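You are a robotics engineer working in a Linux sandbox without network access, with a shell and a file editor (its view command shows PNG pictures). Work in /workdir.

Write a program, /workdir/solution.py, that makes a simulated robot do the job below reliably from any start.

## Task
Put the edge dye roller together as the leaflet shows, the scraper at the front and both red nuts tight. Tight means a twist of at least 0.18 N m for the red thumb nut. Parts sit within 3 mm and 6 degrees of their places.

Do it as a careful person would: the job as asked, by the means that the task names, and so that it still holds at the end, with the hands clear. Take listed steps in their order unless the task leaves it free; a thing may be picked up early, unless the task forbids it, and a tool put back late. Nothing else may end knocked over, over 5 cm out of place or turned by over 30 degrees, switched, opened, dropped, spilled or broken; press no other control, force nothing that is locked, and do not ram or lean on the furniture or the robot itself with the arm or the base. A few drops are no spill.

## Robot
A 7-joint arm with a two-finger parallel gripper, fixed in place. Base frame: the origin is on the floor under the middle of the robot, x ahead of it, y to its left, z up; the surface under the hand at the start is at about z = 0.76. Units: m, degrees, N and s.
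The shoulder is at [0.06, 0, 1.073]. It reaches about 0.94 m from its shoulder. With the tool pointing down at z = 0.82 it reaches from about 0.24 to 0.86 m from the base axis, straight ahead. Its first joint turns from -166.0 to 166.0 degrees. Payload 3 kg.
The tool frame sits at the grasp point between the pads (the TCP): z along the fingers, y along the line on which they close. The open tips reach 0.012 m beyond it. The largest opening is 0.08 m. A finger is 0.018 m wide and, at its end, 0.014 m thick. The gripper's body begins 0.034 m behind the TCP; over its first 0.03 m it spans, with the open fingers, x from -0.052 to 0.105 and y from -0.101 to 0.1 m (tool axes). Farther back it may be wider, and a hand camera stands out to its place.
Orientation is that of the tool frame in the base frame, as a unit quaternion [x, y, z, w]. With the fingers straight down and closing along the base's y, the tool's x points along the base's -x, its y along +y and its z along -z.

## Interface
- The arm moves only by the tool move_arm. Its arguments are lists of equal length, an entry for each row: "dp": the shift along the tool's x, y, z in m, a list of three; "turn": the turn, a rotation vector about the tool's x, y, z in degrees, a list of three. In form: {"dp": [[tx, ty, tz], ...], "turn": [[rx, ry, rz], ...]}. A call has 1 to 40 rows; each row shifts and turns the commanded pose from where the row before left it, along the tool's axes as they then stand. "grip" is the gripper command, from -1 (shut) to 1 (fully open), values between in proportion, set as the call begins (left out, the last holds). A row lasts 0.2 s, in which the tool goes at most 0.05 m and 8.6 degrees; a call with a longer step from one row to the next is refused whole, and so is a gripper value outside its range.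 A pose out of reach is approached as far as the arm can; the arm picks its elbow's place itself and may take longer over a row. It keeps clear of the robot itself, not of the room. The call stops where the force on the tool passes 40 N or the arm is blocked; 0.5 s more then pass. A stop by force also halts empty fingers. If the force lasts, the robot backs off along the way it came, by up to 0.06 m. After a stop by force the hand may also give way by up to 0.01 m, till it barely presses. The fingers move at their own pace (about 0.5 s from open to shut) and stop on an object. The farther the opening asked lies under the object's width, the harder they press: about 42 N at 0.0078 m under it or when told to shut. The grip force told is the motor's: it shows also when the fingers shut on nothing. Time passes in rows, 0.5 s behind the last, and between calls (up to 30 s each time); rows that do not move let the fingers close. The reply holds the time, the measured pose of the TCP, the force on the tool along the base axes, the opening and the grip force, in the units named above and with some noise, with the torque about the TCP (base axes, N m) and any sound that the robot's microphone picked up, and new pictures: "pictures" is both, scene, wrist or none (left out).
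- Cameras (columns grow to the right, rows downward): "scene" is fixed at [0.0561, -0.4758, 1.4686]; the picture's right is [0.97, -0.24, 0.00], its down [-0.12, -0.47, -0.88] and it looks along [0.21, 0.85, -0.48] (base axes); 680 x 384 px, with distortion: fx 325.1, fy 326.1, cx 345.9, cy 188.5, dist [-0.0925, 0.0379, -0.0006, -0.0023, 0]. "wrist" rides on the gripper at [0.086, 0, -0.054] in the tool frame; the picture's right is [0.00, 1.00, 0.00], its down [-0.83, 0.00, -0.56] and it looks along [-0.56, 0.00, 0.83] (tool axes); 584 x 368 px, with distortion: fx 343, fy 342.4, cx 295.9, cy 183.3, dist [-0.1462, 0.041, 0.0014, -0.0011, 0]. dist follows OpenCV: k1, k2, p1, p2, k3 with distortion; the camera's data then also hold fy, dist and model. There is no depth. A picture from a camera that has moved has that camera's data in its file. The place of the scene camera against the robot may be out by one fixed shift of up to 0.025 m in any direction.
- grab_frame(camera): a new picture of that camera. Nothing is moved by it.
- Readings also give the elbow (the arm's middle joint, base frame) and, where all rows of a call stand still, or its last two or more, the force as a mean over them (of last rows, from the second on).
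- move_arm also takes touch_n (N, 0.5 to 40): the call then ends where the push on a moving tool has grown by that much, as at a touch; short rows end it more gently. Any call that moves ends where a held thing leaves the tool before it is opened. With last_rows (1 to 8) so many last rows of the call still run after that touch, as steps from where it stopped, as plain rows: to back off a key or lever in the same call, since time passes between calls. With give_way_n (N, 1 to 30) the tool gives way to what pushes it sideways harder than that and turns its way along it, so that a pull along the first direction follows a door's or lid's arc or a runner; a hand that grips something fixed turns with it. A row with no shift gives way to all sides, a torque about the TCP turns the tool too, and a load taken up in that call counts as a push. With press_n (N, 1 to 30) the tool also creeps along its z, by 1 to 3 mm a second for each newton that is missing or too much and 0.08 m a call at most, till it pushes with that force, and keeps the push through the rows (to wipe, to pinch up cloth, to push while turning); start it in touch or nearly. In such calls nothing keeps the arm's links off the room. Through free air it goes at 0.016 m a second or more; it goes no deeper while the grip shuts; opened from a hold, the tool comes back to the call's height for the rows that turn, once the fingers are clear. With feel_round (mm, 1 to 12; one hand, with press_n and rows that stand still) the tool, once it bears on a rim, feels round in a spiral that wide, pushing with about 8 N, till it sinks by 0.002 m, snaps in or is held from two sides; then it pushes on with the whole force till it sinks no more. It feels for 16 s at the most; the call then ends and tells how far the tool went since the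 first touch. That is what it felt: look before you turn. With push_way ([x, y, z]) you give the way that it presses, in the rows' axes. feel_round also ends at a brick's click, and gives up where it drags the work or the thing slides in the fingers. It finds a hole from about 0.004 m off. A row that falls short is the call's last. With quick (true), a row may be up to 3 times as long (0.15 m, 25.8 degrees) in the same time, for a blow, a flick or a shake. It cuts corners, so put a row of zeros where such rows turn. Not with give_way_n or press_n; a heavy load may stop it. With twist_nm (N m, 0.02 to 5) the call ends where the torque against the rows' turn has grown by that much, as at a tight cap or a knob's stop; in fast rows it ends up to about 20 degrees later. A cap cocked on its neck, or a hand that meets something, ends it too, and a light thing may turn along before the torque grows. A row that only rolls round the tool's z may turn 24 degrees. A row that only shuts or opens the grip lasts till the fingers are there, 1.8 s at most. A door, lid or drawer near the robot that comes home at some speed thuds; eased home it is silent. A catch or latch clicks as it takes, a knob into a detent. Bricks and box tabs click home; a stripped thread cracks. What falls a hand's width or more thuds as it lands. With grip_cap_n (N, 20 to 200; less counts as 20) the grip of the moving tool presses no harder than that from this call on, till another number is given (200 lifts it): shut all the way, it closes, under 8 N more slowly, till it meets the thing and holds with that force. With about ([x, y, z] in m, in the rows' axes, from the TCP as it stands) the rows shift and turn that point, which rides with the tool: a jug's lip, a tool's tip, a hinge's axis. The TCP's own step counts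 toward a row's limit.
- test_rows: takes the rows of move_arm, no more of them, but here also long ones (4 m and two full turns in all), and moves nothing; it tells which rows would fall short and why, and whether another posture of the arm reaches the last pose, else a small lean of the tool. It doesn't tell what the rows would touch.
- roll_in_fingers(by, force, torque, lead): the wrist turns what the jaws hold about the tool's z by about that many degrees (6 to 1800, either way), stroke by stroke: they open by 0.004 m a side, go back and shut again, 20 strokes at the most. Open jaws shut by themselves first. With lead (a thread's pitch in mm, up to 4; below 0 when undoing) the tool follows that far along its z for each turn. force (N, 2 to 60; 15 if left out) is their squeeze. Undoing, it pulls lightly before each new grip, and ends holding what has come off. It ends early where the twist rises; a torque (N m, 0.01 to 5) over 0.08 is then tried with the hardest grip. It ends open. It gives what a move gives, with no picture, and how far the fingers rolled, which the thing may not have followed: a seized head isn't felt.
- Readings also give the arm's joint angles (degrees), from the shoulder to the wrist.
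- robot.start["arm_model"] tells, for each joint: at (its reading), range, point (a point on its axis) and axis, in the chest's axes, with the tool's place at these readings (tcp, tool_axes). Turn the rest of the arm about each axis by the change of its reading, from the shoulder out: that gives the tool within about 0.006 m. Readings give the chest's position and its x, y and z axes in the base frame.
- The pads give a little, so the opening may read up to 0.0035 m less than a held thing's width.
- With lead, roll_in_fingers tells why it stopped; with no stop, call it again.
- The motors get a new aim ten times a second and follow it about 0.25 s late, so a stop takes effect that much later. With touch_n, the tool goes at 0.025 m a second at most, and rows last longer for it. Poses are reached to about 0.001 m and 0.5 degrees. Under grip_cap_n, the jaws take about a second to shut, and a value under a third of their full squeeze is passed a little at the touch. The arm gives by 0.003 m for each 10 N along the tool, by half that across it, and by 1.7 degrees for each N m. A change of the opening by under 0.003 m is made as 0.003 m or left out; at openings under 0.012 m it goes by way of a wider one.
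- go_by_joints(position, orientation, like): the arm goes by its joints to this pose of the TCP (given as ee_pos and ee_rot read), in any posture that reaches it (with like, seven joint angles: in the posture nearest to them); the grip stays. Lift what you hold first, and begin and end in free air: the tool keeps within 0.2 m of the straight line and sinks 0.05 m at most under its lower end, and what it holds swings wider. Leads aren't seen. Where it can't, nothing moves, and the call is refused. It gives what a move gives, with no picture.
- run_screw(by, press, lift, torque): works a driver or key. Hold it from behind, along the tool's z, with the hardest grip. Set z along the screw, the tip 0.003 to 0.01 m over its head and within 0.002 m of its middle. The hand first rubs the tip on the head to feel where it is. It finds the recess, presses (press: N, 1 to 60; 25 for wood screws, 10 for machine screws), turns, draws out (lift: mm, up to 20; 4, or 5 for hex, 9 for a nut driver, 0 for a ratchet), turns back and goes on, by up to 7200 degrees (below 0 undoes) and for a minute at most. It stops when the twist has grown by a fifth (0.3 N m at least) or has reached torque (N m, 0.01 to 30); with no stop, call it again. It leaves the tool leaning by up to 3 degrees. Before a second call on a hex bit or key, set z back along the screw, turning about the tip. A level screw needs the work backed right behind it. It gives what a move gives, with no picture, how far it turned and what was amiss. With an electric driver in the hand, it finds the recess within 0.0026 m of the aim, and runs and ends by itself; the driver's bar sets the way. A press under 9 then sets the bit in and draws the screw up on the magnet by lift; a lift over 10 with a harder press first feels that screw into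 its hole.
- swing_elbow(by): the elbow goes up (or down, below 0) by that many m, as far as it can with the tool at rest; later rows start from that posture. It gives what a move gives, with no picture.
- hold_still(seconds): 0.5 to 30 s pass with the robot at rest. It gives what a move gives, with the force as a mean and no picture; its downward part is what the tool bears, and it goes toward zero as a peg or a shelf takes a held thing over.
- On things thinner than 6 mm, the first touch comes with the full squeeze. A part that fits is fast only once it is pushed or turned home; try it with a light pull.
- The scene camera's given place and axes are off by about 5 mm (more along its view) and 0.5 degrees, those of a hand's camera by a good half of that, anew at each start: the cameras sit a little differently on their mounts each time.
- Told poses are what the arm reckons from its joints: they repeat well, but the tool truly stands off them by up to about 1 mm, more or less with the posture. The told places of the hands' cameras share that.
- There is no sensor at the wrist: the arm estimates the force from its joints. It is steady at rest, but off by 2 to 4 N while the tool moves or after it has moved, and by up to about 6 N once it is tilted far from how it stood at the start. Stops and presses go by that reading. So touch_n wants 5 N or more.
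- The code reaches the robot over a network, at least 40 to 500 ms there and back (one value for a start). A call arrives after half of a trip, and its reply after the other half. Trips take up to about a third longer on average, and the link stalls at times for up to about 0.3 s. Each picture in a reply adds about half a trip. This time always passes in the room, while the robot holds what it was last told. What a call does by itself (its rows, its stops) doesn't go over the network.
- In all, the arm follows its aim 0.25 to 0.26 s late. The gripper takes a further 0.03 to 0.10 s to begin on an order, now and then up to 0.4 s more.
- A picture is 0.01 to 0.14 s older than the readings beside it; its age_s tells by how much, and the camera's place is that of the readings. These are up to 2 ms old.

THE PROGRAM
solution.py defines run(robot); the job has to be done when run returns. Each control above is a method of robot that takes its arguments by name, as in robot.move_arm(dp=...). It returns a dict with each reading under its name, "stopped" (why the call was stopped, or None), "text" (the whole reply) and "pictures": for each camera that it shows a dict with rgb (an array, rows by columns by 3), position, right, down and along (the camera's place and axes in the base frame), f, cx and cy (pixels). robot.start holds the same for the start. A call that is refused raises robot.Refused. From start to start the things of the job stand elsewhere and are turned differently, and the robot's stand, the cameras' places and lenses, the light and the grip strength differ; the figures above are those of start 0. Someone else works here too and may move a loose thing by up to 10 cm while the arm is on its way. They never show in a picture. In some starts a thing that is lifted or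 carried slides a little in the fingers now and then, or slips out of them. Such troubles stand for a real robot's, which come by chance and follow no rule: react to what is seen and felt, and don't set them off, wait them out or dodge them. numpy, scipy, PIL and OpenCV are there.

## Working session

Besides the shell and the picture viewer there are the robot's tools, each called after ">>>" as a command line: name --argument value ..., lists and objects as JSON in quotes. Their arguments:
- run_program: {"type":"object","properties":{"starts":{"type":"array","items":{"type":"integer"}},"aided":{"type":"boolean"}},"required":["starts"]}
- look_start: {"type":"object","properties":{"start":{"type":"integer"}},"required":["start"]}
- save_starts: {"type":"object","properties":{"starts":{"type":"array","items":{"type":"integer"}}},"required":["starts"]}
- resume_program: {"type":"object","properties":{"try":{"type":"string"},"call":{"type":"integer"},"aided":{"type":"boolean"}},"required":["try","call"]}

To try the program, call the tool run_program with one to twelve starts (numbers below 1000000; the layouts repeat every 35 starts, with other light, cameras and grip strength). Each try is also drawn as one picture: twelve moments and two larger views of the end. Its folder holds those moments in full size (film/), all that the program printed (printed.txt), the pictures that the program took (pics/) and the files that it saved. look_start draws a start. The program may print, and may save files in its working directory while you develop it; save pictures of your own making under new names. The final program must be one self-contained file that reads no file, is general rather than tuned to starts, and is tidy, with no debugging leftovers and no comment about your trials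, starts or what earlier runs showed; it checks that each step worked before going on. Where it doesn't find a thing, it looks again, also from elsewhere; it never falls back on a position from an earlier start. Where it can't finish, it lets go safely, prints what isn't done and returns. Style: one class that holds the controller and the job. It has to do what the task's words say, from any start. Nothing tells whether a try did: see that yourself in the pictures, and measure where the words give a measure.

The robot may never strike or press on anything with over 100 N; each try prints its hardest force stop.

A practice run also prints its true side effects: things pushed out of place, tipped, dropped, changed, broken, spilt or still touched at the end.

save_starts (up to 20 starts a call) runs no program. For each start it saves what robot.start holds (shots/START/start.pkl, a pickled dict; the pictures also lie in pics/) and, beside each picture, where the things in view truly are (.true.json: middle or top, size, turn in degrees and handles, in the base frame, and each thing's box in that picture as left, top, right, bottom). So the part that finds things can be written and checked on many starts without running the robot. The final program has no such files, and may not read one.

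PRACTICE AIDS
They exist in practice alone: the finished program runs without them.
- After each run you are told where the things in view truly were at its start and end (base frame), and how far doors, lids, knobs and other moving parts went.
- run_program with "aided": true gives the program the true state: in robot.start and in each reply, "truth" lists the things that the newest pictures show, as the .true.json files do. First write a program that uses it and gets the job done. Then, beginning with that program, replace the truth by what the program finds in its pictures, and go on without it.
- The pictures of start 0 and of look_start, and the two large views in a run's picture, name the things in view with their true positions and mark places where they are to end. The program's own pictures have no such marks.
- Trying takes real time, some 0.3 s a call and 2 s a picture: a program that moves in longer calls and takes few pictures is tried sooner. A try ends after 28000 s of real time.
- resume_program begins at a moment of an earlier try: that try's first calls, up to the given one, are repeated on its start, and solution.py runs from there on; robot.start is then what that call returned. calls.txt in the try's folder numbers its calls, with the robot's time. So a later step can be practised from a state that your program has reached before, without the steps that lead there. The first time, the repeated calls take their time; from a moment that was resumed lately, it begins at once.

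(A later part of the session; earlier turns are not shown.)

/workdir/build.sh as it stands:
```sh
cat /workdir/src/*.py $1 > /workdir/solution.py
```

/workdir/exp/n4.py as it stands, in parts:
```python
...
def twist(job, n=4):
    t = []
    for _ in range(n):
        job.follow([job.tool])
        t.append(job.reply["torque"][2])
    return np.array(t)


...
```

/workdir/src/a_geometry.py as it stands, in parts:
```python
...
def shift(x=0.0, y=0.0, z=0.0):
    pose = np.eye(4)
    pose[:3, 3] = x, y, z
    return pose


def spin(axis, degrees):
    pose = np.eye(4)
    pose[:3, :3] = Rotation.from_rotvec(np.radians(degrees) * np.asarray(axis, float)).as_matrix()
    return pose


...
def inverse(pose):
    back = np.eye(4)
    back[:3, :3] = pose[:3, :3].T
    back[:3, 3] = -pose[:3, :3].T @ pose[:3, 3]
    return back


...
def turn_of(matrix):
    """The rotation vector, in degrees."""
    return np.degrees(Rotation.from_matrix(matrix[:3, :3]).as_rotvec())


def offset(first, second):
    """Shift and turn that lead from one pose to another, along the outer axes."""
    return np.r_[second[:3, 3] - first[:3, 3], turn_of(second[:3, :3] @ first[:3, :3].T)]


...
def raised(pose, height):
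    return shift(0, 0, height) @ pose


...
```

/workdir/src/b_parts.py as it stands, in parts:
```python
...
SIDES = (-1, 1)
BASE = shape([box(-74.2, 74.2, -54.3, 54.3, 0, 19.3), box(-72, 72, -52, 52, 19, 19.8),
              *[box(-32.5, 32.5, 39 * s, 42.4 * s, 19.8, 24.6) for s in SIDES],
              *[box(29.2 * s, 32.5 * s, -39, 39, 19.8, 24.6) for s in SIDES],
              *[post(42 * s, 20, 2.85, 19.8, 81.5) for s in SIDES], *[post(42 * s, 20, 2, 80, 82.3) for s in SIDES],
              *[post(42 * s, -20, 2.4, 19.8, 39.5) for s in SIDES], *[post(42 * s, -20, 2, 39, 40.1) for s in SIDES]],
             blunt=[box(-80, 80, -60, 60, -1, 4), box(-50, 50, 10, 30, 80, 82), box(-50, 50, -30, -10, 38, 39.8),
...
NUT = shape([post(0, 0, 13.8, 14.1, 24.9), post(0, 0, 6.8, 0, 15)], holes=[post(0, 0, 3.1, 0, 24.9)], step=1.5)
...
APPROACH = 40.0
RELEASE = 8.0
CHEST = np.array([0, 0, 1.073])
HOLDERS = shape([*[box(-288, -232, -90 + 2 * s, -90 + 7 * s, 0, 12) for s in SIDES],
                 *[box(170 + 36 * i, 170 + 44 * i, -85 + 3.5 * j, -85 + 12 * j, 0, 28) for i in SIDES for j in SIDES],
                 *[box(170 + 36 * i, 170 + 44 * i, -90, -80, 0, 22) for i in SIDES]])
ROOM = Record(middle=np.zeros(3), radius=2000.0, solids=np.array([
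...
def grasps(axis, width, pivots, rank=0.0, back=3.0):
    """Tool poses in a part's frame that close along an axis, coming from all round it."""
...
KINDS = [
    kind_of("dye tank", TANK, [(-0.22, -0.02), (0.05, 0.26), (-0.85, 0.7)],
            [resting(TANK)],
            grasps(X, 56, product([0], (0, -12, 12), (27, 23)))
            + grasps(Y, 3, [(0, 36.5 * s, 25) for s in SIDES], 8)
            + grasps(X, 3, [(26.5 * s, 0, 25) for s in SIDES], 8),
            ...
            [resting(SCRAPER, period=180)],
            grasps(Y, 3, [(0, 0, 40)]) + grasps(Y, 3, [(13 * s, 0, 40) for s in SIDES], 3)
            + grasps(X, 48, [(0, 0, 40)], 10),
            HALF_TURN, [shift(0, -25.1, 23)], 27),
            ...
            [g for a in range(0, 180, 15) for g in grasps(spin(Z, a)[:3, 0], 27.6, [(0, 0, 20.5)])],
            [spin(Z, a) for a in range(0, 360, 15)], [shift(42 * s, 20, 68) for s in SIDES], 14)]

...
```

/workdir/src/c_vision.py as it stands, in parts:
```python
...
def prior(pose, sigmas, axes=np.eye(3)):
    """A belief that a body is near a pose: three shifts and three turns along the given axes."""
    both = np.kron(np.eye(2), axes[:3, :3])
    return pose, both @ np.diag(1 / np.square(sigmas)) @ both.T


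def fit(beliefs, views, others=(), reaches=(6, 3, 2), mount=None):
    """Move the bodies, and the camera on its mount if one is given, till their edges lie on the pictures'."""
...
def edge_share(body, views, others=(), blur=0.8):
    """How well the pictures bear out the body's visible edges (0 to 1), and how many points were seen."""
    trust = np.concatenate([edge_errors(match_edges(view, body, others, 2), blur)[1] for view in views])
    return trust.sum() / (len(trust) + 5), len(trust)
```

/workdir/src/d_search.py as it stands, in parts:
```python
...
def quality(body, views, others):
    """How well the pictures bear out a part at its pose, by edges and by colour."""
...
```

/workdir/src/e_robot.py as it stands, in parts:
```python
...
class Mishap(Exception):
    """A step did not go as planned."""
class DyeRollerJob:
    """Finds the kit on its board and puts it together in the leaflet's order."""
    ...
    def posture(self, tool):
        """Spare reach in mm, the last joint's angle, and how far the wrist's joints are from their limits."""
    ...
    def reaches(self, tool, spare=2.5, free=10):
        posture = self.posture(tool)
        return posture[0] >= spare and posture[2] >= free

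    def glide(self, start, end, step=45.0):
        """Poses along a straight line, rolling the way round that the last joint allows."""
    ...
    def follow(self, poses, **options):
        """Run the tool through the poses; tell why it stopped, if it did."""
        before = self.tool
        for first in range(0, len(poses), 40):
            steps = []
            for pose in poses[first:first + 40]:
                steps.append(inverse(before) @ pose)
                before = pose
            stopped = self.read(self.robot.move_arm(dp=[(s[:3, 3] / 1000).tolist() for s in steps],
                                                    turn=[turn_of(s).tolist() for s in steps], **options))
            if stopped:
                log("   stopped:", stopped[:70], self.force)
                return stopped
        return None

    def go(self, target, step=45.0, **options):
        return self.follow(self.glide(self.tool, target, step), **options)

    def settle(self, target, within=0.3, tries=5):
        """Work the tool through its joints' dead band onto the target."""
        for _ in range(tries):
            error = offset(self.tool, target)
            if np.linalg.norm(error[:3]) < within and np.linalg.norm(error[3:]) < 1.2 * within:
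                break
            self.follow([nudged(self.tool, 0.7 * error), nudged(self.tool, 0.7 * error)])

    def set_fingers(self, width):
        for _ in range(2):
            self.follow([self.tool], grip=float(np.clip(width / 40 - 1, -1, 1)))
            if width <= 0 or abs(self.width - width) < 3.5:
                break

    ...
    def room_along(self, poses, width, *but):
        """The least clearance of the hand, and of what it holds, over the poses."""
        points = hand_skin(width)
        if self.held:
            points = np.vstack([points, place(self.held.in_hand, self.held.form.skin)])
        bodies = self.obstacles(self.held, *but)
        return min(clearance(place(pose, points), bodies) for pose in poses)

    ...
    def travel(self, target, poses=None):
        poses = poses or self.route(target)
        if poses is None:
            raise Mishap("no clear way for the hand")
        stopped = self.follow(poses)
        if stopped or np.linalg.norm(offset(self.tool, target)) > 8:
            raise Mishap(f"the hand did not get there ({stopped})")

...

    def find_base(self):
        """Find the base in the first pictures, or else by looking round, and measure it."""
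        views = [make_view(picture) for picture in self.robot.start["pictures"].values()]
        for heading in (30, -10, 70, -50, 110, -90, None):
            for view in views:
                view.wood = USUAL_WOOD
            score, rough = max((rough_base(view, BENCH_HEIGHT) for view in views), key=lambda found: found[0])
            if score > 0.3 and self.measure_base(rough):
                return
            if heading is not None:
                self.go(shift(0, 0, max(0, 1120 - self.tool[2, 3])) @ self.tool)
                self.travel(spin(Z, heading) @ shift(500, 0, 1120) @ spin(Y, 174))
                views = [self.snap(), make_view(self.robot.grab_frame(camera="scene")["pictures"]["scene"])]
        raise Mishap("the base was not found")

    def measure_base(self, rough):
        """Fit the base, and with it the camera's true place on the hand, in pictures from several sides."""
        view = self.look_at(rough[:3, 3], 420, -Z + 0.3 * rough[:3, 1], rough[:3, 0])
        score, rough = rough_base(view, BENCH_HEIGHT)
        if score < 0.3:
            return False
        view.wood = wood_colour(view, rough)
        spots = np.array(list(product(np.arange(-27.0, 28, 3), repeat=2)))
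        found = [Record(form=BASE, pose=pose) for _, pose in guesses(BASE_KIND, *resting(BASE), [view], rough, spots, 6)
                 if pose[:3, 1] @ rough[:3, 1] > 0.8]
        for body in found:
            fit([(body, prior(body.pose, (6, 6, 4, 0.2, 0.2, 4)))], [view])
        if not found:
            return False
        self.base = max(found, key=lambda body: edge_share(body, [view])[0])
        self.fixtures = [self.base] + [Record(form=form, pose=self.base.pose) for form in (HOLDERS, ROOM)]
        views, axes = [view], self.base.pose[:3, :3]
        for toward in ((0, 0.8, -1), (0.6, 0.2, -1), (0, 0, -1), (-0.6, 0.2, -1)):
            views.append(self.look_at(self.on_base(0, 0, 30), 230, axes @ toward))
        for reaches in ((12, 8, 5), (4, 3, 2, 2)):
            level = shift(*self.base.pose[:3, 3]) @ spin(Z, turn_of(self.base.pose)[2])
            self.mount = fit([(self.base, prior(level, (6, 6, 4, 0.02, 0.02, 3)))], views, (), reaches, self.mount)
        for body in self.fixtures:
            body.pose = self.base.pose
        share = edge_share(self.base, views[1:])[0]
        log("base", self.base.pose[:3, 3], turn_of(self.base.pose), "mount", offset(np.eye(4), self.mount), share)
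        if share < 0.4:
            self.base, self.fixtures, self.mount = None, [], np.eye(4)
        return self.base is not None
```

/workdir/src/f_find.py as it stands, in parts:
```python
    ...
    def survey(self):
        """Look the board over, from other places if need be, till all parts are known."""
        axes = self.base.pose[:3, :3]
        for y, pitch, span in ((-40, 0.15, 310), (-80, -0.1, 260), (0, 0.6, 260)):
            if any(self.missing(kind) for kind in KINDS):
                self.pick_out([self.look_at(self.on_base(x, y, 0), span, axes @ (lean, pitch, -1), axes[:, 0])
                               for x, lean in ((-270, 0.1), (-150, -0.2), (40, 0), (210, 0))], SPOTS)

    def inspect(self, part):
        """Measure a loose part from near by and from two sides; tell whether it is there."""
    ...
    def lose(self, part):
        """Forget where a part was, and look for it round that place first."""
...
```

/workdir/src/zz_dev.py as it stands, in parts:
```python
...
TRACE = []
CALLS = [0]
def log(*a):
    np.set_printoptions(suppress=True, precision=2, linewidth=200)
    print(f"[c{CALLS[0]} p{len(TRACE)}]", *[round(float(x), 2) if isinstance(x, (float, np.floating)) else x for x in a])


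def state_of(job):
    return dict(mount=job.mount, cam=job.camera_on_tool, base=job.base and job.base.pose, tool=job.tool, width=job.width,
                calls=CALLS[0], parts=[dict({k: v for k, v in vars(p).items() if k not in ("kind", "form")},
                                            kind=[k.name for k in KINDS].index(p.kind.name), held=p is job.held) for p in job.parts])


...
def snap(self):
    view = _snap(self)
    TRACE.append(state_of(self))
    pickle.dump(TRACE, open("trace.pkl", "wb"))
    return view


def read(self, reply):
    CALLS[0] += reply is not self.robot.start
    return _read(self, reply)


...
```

View /workdir/view/a.png

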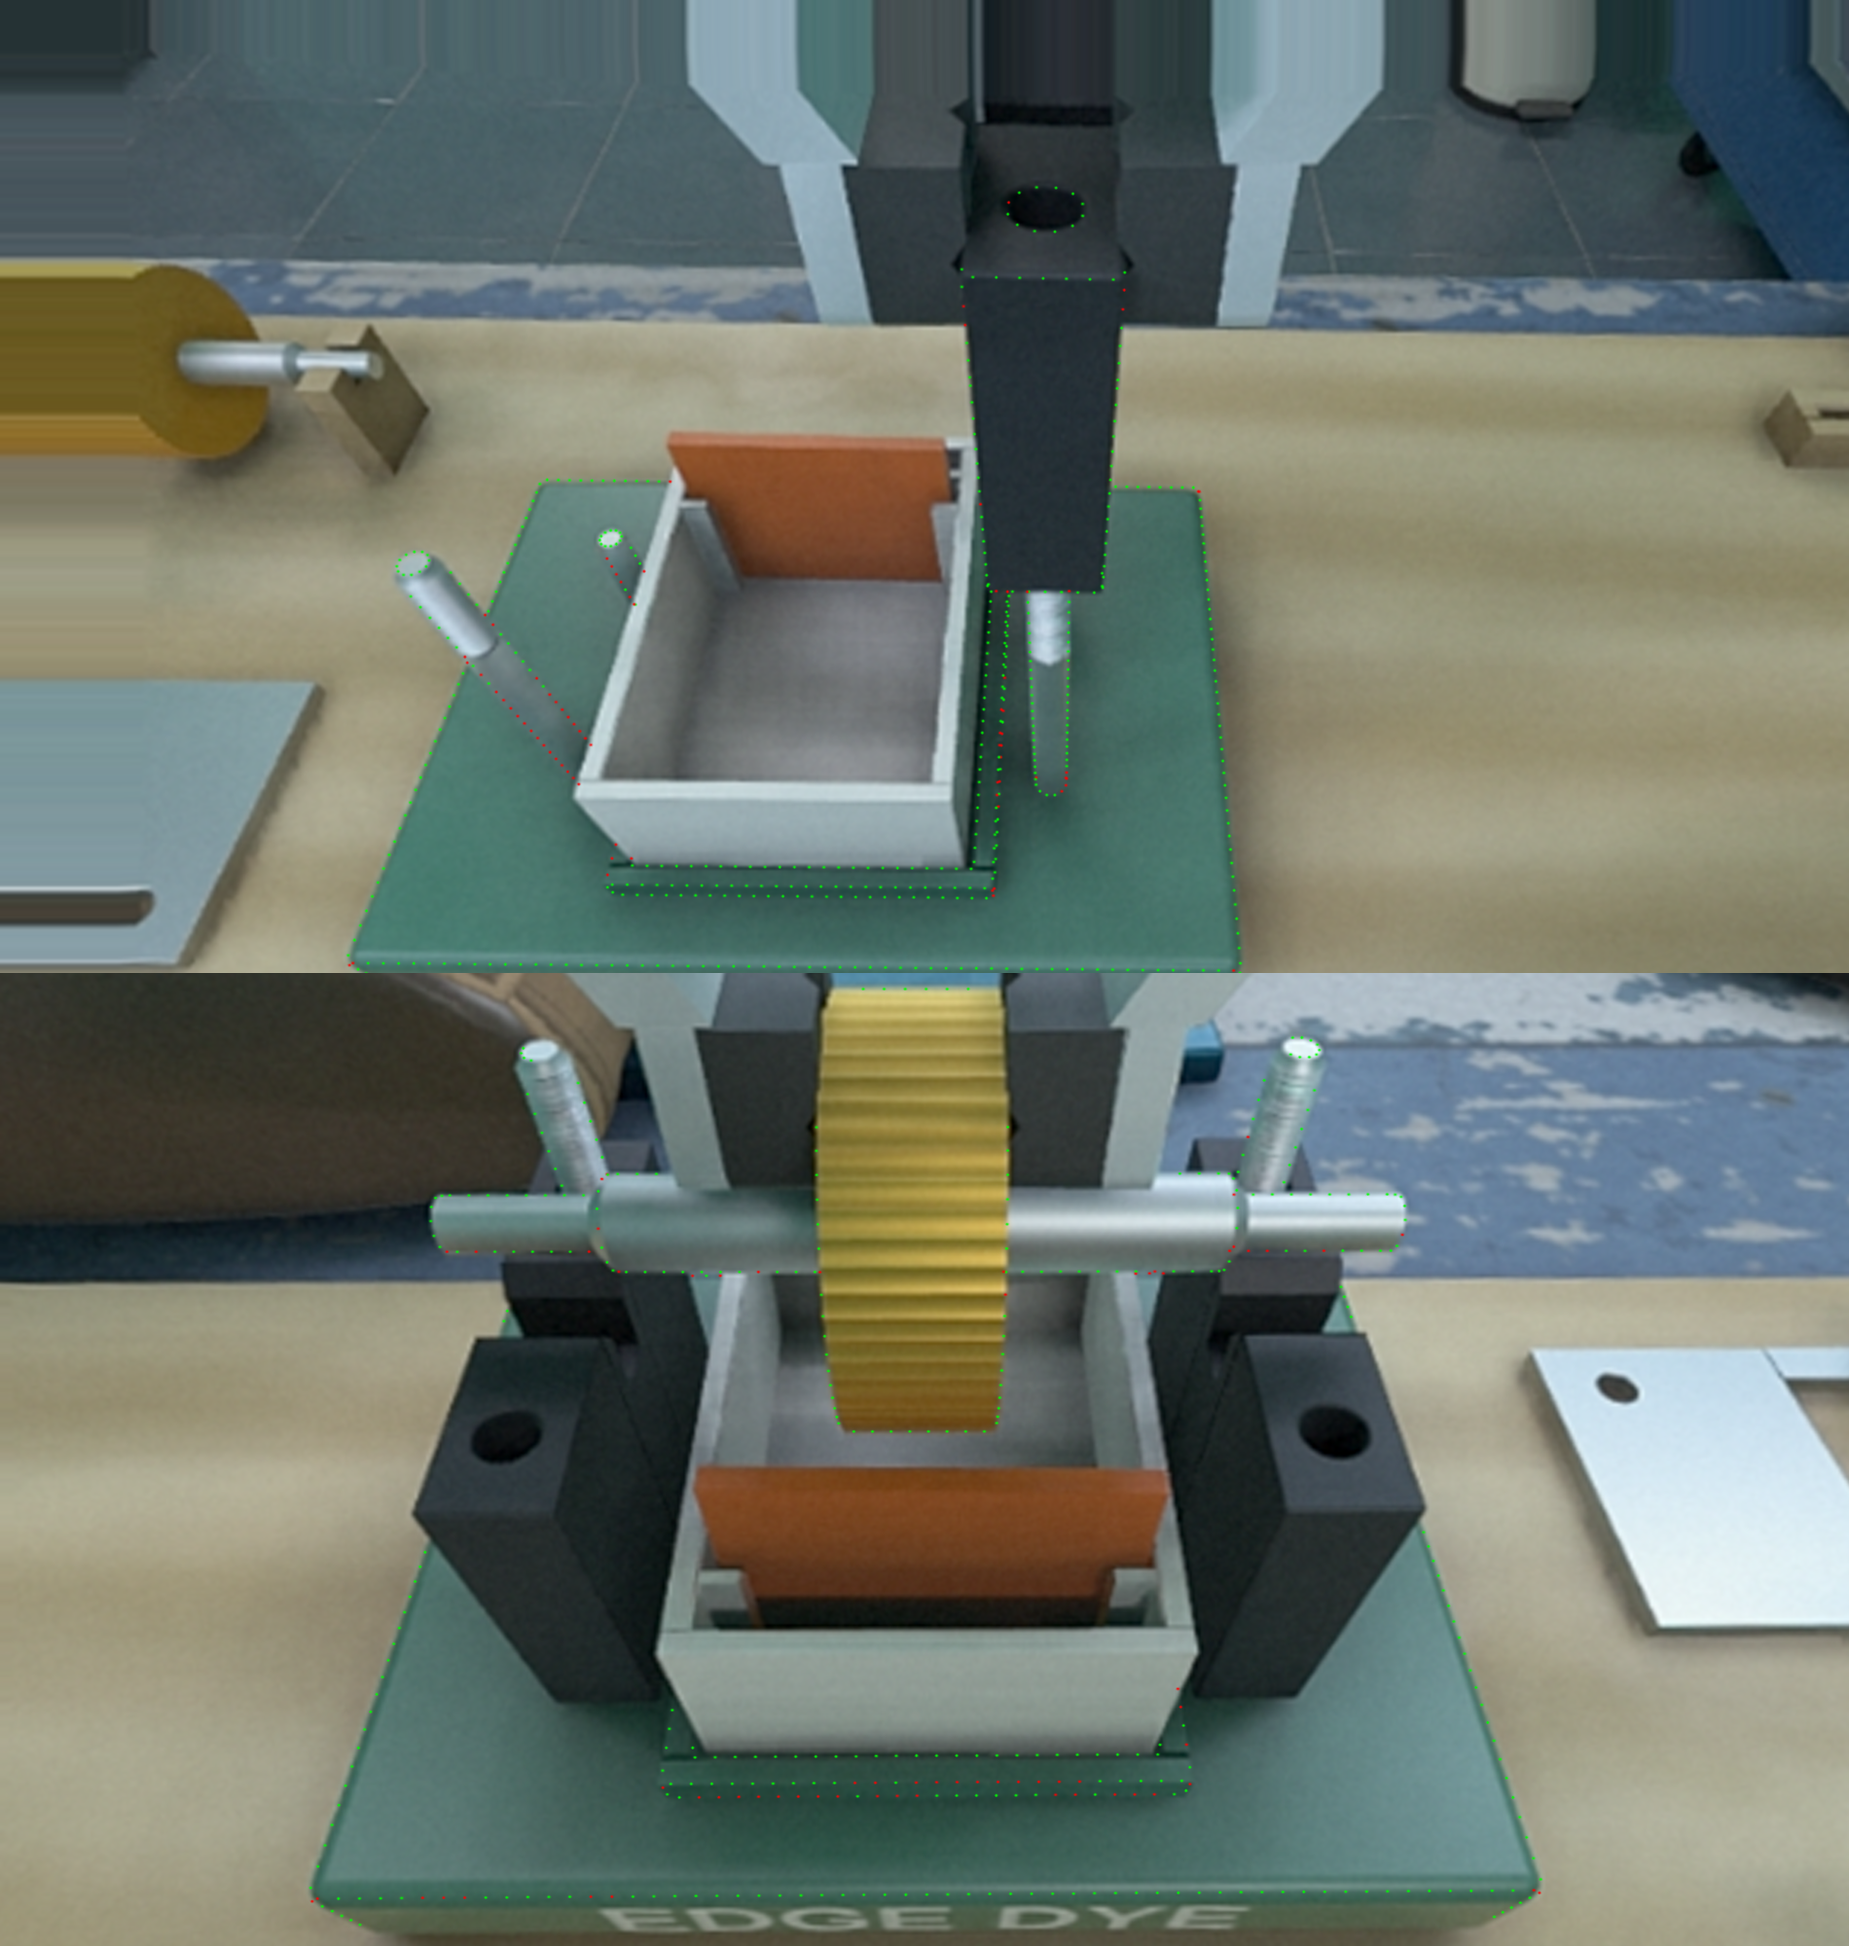

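```bash
cd /workdir && cp -r src src_old1 && python - <<'EOF'
import re
p='src/b_parts.py'; s=open(p).read()
s=s.replace('''            grasps(Y, 3, [(0, 0, 40)]) + grasps(Y, 3, [(13 * s, 0, 40) for s in SIDES], 3)
            + grasps(X, 48, [(0, 0, 40)], 10),''','''            grasps(X, 48, [(0, 0, 39)]) + grasps(Y, 3, product((0, -13, 13), [0], [39]), 10),''')
s=s.replace('''[spin(Z, a) for a in range(0, 360, 15)], [shift(42 * s, 20, 68) for s in SIDES], 14)]''',
'''[spin(Z, a) for a in range(0, 360, 15)], [shift(42 * s, 20, 68 + THREAD) for s in SIDES], 8.5)]
THUMB_NUT = KINDS[-1]''')
s=s.replace('RELEASE = 8.0\n','RELEASE = 8.0\nTHREAD = 6.0\nPITCH = 1.0\nTWIST = 0.3\n')
open(p,'w').write(s)
p='src/e_robot.py'; s=open(p).read()
s=s.replace('''            if stopped:
                log("   stopped:", stopped[:70], self.force)
                return stopped''','''            if stopped:
                log("   stopped:", stopped[:110], self.force)
            if self.held and self.width < max(self.held.grasp.width - 4.5, 0.7):
                raise Mishap(f"the {self.held.kind.name} slipped out of the fingers")
            if stopped:
                return stopped''')
s=s.replace('''        for body in self.fixtures:
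            body.pose = self.base.pose
        share''','''        self.move_base(self.base.pose)
        share''')
s=s.replace('''    def find_base(self):''','''    def move_base(self, pose):
        """Take a new measure of the base's place, for the board and the seated parts too."""
        for body in self.fixtures:
            body.pose = shift(*pose[:3, 3]) @ spin(Z, turn_of(pose)[2])
        for part in self.parts:
            if part.seat is not None:
                part.pose = self.base.pose @ part.seat

    def find_base(self):''')
open(p,'w').write(s)
EOF
cat > src/g_hands.py <<'EOF'

    # ------------------------------------------------------------ taking and putting

    def best_grasp(self, part, goals, lead):
        """The easiest grasp that takes the part from where it is to one of the goals, or None."""
        options = []
        for grasp in part.kind.grasps:
            take = part.pose @ grasp.tool
            if take[2, 2] < -0.25:
                for goal in goals:
                    put = self.base.pose @ goal @ grasp.tool
                    if put[2, 2] < -0.25:
                        leans = np.degrees(np.arccos(np.minimum(1, [-take[2, 2], -put[2, 2]])))
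                        options.append((grasp.rank + leans @ (0.2, 0.4), grasp, take, goal, put))
        best, rooms = None, {}
        for cost, grasp, take, goal, put in sorted(options, key=lambda option: option[0]):
            if best and cost >= best.cost:
                break
            above = take @ shift(0, 0, -APPROACH)
            if not all(self.reaches(pose) for pose in (take, put, above, raised(take, 50), raised(put, lead + 16))):
                continue
            if id(grasp) not in rooms:
                rooms[id(grasp)] = self.best_opening(part, grasp, [take, take @ shift(0, 0, -15), above])
            room, opening = rooms[id(grasp)]
            if room > 1.5:
                room_there = self.room_along([put, raised(put, lead)], grasp.width + RELEASE, part)
                cost += 15 / room + 15 / max(room_there, 0.01) + 0.01 * abs(self.posture(take)[1] - self.posture(put)[1])
                if room_there > 1.5 and (best is None or cost < best.cost):
                    best = Record(cost=cost, grasp=grasp, goal=goal, opening=opening, lead=lead, rooms=(room, room_there))
        return best

    def best_opening(self, part, grasp, poses):
        """The opening of the fingers that leaves most room on the way in, and that room."""
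        choices = [min(80, max(13, grasp.width + slack)) for slack in (18, 12, 7)]
        return max((self.room_along(poses, width), width) for width in choices)

    def refit(self, part, view):
        """Correct a loose part's pose by one more picture; tell whether it is still there."""
        others = [self.base] + [other for other in self.parts if other is not part]
        body = Record(kind=part.kind, form=part.form, pose=part.pose)
        fit([(body, prior(part.pose, (2, 2, 0.7, 0.7, 0.7, 2)))], [view], others, (8, 4, 2))
        part.quality = quality(body, [view], others)
        log("refit", part.kind.name, round(part.quality, 2), offset(part.pose, body.pose))
        if part.quality > 0.35:
            part.pose = body.pose
        return part.quality > 0.35

    def take(self, part, plan):
        """Grip the part as planned and lift it clear."""
        grasp = plan.grasp
        self.set_fingers(plan.opening)
        self.travel(part.pose @ grasp.tool @ shift(0, 0, -APPROACH))
        if not self.refit(part, self.snap()):
            raise Mishap(f"the {part.kind.name} is not where it was")
        target = part.pose @ grasp.tool
        self.settle(target @ shift(0, 0, -APPROACH), 0.8)
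        if self.go(target, 4, touch_n=8):
            self.go(target @ shift(0, 0, -APPROACH), 10)
            raise Mishap(f"the fingers met something at the {part.kind.name}")
        self.settle(target, 0.5, 3)
        self.set_fingers(0)
        log("gripped", self.width, self.reply["grip_force"], self.force)
        if not max(grasp.width - 4.5, 0.7) < self.width < grasp.width + 2.5:
            self.set_fingers(plan.opening)
            self.go(target @ shift(0, 0, -APPROACH), 10)
            raise Mishap(f"the {part.kind.name} was not gripped")
        self.held, part.in_hand, part.grasp = part, inverse(self.tool) @ part.pose, grasp
        self.go(raised(self.tool, 30), 6)

    def track_base(self, view):
        """Follow the board's small shifts by one more picture of the base."""
        base = Record(form=BASE, pose=self.base.pose)
        fit([(base, prior(base.pose, (1.5, 1.5, 0.7, 0.1, 0.1, 0.4)))], [view], self.parts, (10, 6, 3, 2, 2))
        share = edge_share(base, [view], self.parts)[0]
        log("  base", share, offset(self.base.pose, base.pose))
        if share > 0.3:
            self.move_base(base.pose)

    def sight(self, goal):
        """Measure the held part and the base in one picture: the tool's pose that sets the part on its goal."""
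        part, view = self.held, self.snap()
        others = [self.base] + [other for other in self.parts if other is not part]
        trials = []
        for ahead, down, tip in product((0, -5, 5), (0, 6), (0, -10, 10)):
            body = Record(form=part.form, pose=view.tool @ shift(ahead, 0, down) @ spin(Y, tip) @ part.in_hand)
            fit([(body, prior(body.pose, (3, 1.5, 3, 1, 4, 1), view.tool))], [view], others, (8, 5, 3, 2, 2))
            trials.append((edge_share(body, [view], others)[0] + (0 if trials else 0.05), body.pose))
        share, part.pose = max(trials, key=lambda trial: trial[0])
        log("sight", part.kind.name, np.array([trials[0][0] - .05, max(t[0] for t in trials[1:])]),
            offset(part.in_hand, inverse(view.tool) @ part.pose))
        part.in_hand = inverse(view.tool) @ part.pose
        self.track_base(view)
        log("  off", offset(self.base.pose @ goal, part.pose))
        return self.base.pose @ goal @ inverse(part.pose) @ self.tool

    def feel_in(self):
        """Press the held part down lightly and feel round for its way in."""
        self.follow([self.tool] * 2, press_n=7, feel_round=3, push_way=(-Z @ self.tool[:3, :3]).tolist())

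    def put(self, plan):
        """Bring the held part over its goal, line it up by sight and lower it till it sits."""
        part, lead = self.held, plan.lead
        self.travel(raised(self.base.pose @ plan.goal @ inverse(part.in_hand), lead + 16))
        for _ in range(4):
            self.settle(raised(self.sight(plan.goal), lead + 15), 0.6)
            for height in (lead + 9, lead + 3, *np.arange(lead - 14, 10, -24), -1.5):
                target = self.sight(plan.goal)
                if self.go(raised(target, height), 2, touch_n=7):
                    break
            for feeling in (True, True, False):
                log("  lowered", offset(target, self.tool), self.force)
                if (self.tool - target)[2, 3] < 1.5:
                    return
                if feeling:
                    self.feel_in()
                    target = self.sight(plan.goal)
            self.go(raised(self.tool, lead + 15 - (self.tool - target)[2, 3]), 6)
        raise Mishap(f"the {part.kind.name} does not go in")

    def release(self, plan):
        part, self.held = self.held, None
        part.pose = self.base.pose @ plan.goal
        self.set_fingers(max(13, part.grasp.width + RELEASE))
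        self.go(self.tool @ shift(0, 0, -APPROACH), 8)

    def sits(self, part, goal):
        """Whether a picture shows the part at its goal."""
        view = self.snap()
        self.track_base(view)
        part.pose = self.base.pose @ goal
        others = [self.base] + [other for other in self.parts if other is not part]
        fit([(part, prior(part.pose, (1.5, 1.5, 3, 3, 3, 3)))], [view], others, (10, 6, 3, 2))
        error = offset(self.base.pose @ goal, part.pose)
        share = edge_share(part, [view], others)[0]
        log("sits", part.kind.name, share, error)
        return share > 0.3 and np.linalg.norm(error[:3]) < 2.5 and np.linalg.norm(error[3:5]) < 4
EOF
cat > src/h_nuts.py <<'EOF'

    # ------------------------------------------------------------ tightening

    def nut_stroke(self, nut):
        """The tool's poses, in the base's frame, of a long tightening stroke with as little lean as will reach."""
        x, y = nut.seat[:2, 3]
        for lean in (0, 4, -4, 8, -8, 14, -14, 22, -22, 30, -30):
            hold = shift(0, 0, 95 + abs(lean) / 8) @ spin(Y, 180 + lean)
            poses = [shift(x, y, 0) @ spin(Z, -angle) @ hold for angle in range(0, 720, 6)]
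            tools = [self.base.pose @ pose for pose in poses[:60]]
            good = 2 * [self.reaches(tool, free=15) and self.reaches(raised(tool, 25)) and
                        self.room_along([tool], NUT_WIDTH + RELEASE, nut) > 1.5 for tool in tools]
            for count in (26, 20, 15, 10):
                starts = [k for k in range(60) if all(good[k:k + count])]
                if starts:
                    first = min(starts, key=lambda k: abs(self.posture(tools[k])[1] - self.posture(self.tool)[1]))
                    log("stroke", lean, count)
                    return [raised(pose, -PITCH * k / 60) for k, pose in enumerate(poses[first:first + count])]
        raise Mishap("a nut is out of reach")

    def tighten(self, nut):
        """Turn a nut stroke by stroke till it twice withstands the twist."""
        stroke = self.nut_stroke(nut)
        self.set_fingers(NUT_WIDTH + RELEASE + 2)
        self.travel(raised(self.base.pose @ stroke[0], 25))
        self.track_base(self.snap())
        self.go(self.base.pose @ stroke[0], 4, touch_n=8)
        slow, total = False, 0
        for k in range(60):
            view = self.snap()
            self.track_base(view)
            others = [self.base] + [other for other in self.parts if other is not nut]
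            body = Record(form=NUT, pose=nut.pose)
            fit([(body, prior(nut.pose, (0.7, 0.7, 3, 0.3, 0.3, 0.3)))], [view], others, (8, 4, 2))
            log("  nut", edge_share(body, [view], others)[0], offset(self.base.pose @ nut.seat, body.pose))
            nut.pose = body.pose
            self.settle(self.base.pose @ stroke[0], 0.4, 3)
            self.set_fingers(0)
            start = self.tool
            f0, t0 = self.force, self.reply["torque"][2]
            poses = [self.base.pose @ pose for pose in stroke[1:]]
            stopped = self.follow(self.glide(start, poses[5], 1) if False else poses, twist_nm=TWIST)
            turned = -offset(start, self.tool)[5]
            total += turned
            log("stroke", k, turned, total, self.width, f0, self.force, t0, self.reply["torque"][2])
            self.set_fingers(NUT_WIDTH + RELEASE + 2)
            self.go(self.base.pose @ stroke[0])
            if stopped and turned < 25 and slow:
                break
            slow = bool(stopped)
        self.go(raised(self.tool, 25), 8)
EOF
cat > src/z_run.py <<'EOF'

    # ------------------------------------------------------------ the job

    def install(self, kind, seat):
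        """Set one part of this kind on its seat."""
        for _ in range(4):
            self.survey()
            loose = [part for part in self.parts if part.kind is kind and part.seat is None]
            if not loose:
                raise Mishap(f"the {kind.name} was not found")
            goals = [seat @ twin for twin in kind.twins]
            plans = [self.best_grasp(part, goals, kind.lead) for part in loose] if len(loose) > 1 else [None]
            part = min(zip(loose, plans), key=lambda pair: pair[1].cost if pair[1] else np.inf)[0]
            try:
                if not self.inspect(part):
                    raise Mishap(f"the {kind.name} is not where it was")
                plan = self.best_grasp(part, goals, kind.lead)
                if plan is None:
                    log("NO GRASP", kind.name)
                    break
                log("plan", kind.name, plan.cost, np.array(plan.rooms), plan.opening, offset(np.eye(4), plan.grasp.tool))
                self.take(part, plan)
                self.put(plan)
                self.release(plan)
                if self.sits(part, plan.goal):
                    part.seat = plan.goal
                    return part
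                log("NOT SITTING")
            except Mishap as mishap:
                log("MISHAP", mishap)
                if self.held and self.width > max(self.held.grasp.width - 4.5, 0.7):
                    raise
                self.held = None
                self.snap()
                self.set_fingers(60)
                self.go(raised(self.tool, 40), 10)
                self.lose(part)
        raise Mishap(f"the {kind.name} is not in place")

    def run(self):
        try:
            self.find_base()
            for kind in KINDS:
                for seat in kind.seats:
                    part = self.install(kind, seat)
                    if kind is THUMB_NUT:
                        self.tighten(part)
            self.go(raised(self.tool, 50))
            print("DONE")
        except Mishap as mishap:
            print("Not finished:", mishap)


def run(robot):
    DyeRollerJob(robot).run()
EOF
sed -i 's/^THREAD = 6.0/NUT_WIDTH = 27.6\nTHREAD = 6.0/' src/b_parts.py
python - <<'EOF'
p='/workdir/src/zz_dev.py'; s=open(p).read()
s=s.replace('''    print(f"[c{CALLS[0]} p{len(TRACE)}]", *[round(float(x), 2) if isinstance(x, (float, np.floating)) else x for x in a])''',
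'''    words = [f"[c{CALLS[0]} p{len(TRACE)}]", *[round(float(x), 2) if isinstance(x, (float, np.floating)) else x for x in a]]
    with open("log.txt", "a") as f:
        print(*words, file=f)
    if str(a[0]).isupper():
        print(*words)''')
s=s.replace('''calls=CALLS[0], parts''','''calls=CALLS[0], truth=job.reply.get("truth"), parts''')
open(p,'w').write(s)
EOF
sh build.sh && python -c "import solution" && echo ok
```

```text
ok
```

>>> run_program --starts '[0]' --aided true

```text
start 0: the program ran to its end; ended at 1080 s after 510 calls; force stops 0; side effects: none; picture: runs/018_start0/film.png
truly, at the start (base frame, m): dye tank middle [0.36, 0.613, 0.784], turned -19.0 degrees; orange scraper middle [0.323, 0.521, 0.788], turned -45.0 degrees; bearing block middle [0.264, 0.52, 0.791], turned -121.0 degrees; bearing block middle [0.366, 0.455, 0.791], turned 68.0 degrees; brass roller middle [0.631, 0.221, 0.794], turned -45.0 degrees; fence plate middle [0.705, 0.295, 0.777], turned -45.0 degrees; red thumb nut middle [0.702, 0.158, 0.781], turned -121.0 degrees; red thumb nut middle [0.776, 0.217, 0.781], turned -45.0 degrees; dye roller board middle [0.549, 0.38, 0.778], turned -45.0 degrees; dye roller base middle [0.571, 0.401, 0.81], turned -45.0 degrees
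truly, at the end (base frame, m): dye tank middle [0.568, 0.402, 0.804], turned -45.0 degrees; orange scraper middle [0.551, 0.385, 0.812], turned -45.0 degrees; bearing block middle [0.54, 0.432, 0.811], turned 135.0 degrees; bearing block middle [0.599, 0.372, 0.811], turned 135.0 degrees; brass roller middle [0.569, 0.403, 0.825], turned -45.0 degrees; fence plate middle [0.569, 0.402, 0.841], turned -45.0 degrees; red thumb nut middle [0.554, 0.446, 0.849], turned -139.0 degrees; red thumb nut middle [0.613, 0.386, 0.849], turned -58.0 degrees; dye roller base middle [0.569, 0.402, 0.81], turned -45.0 degrees; dye roller board middle [0.548, 0.381, 0.778], turned -45.0 degrees; cobbler's hammer middle [0.882, 0.443, 0.774], turned -84.0 degrees
DONE
```

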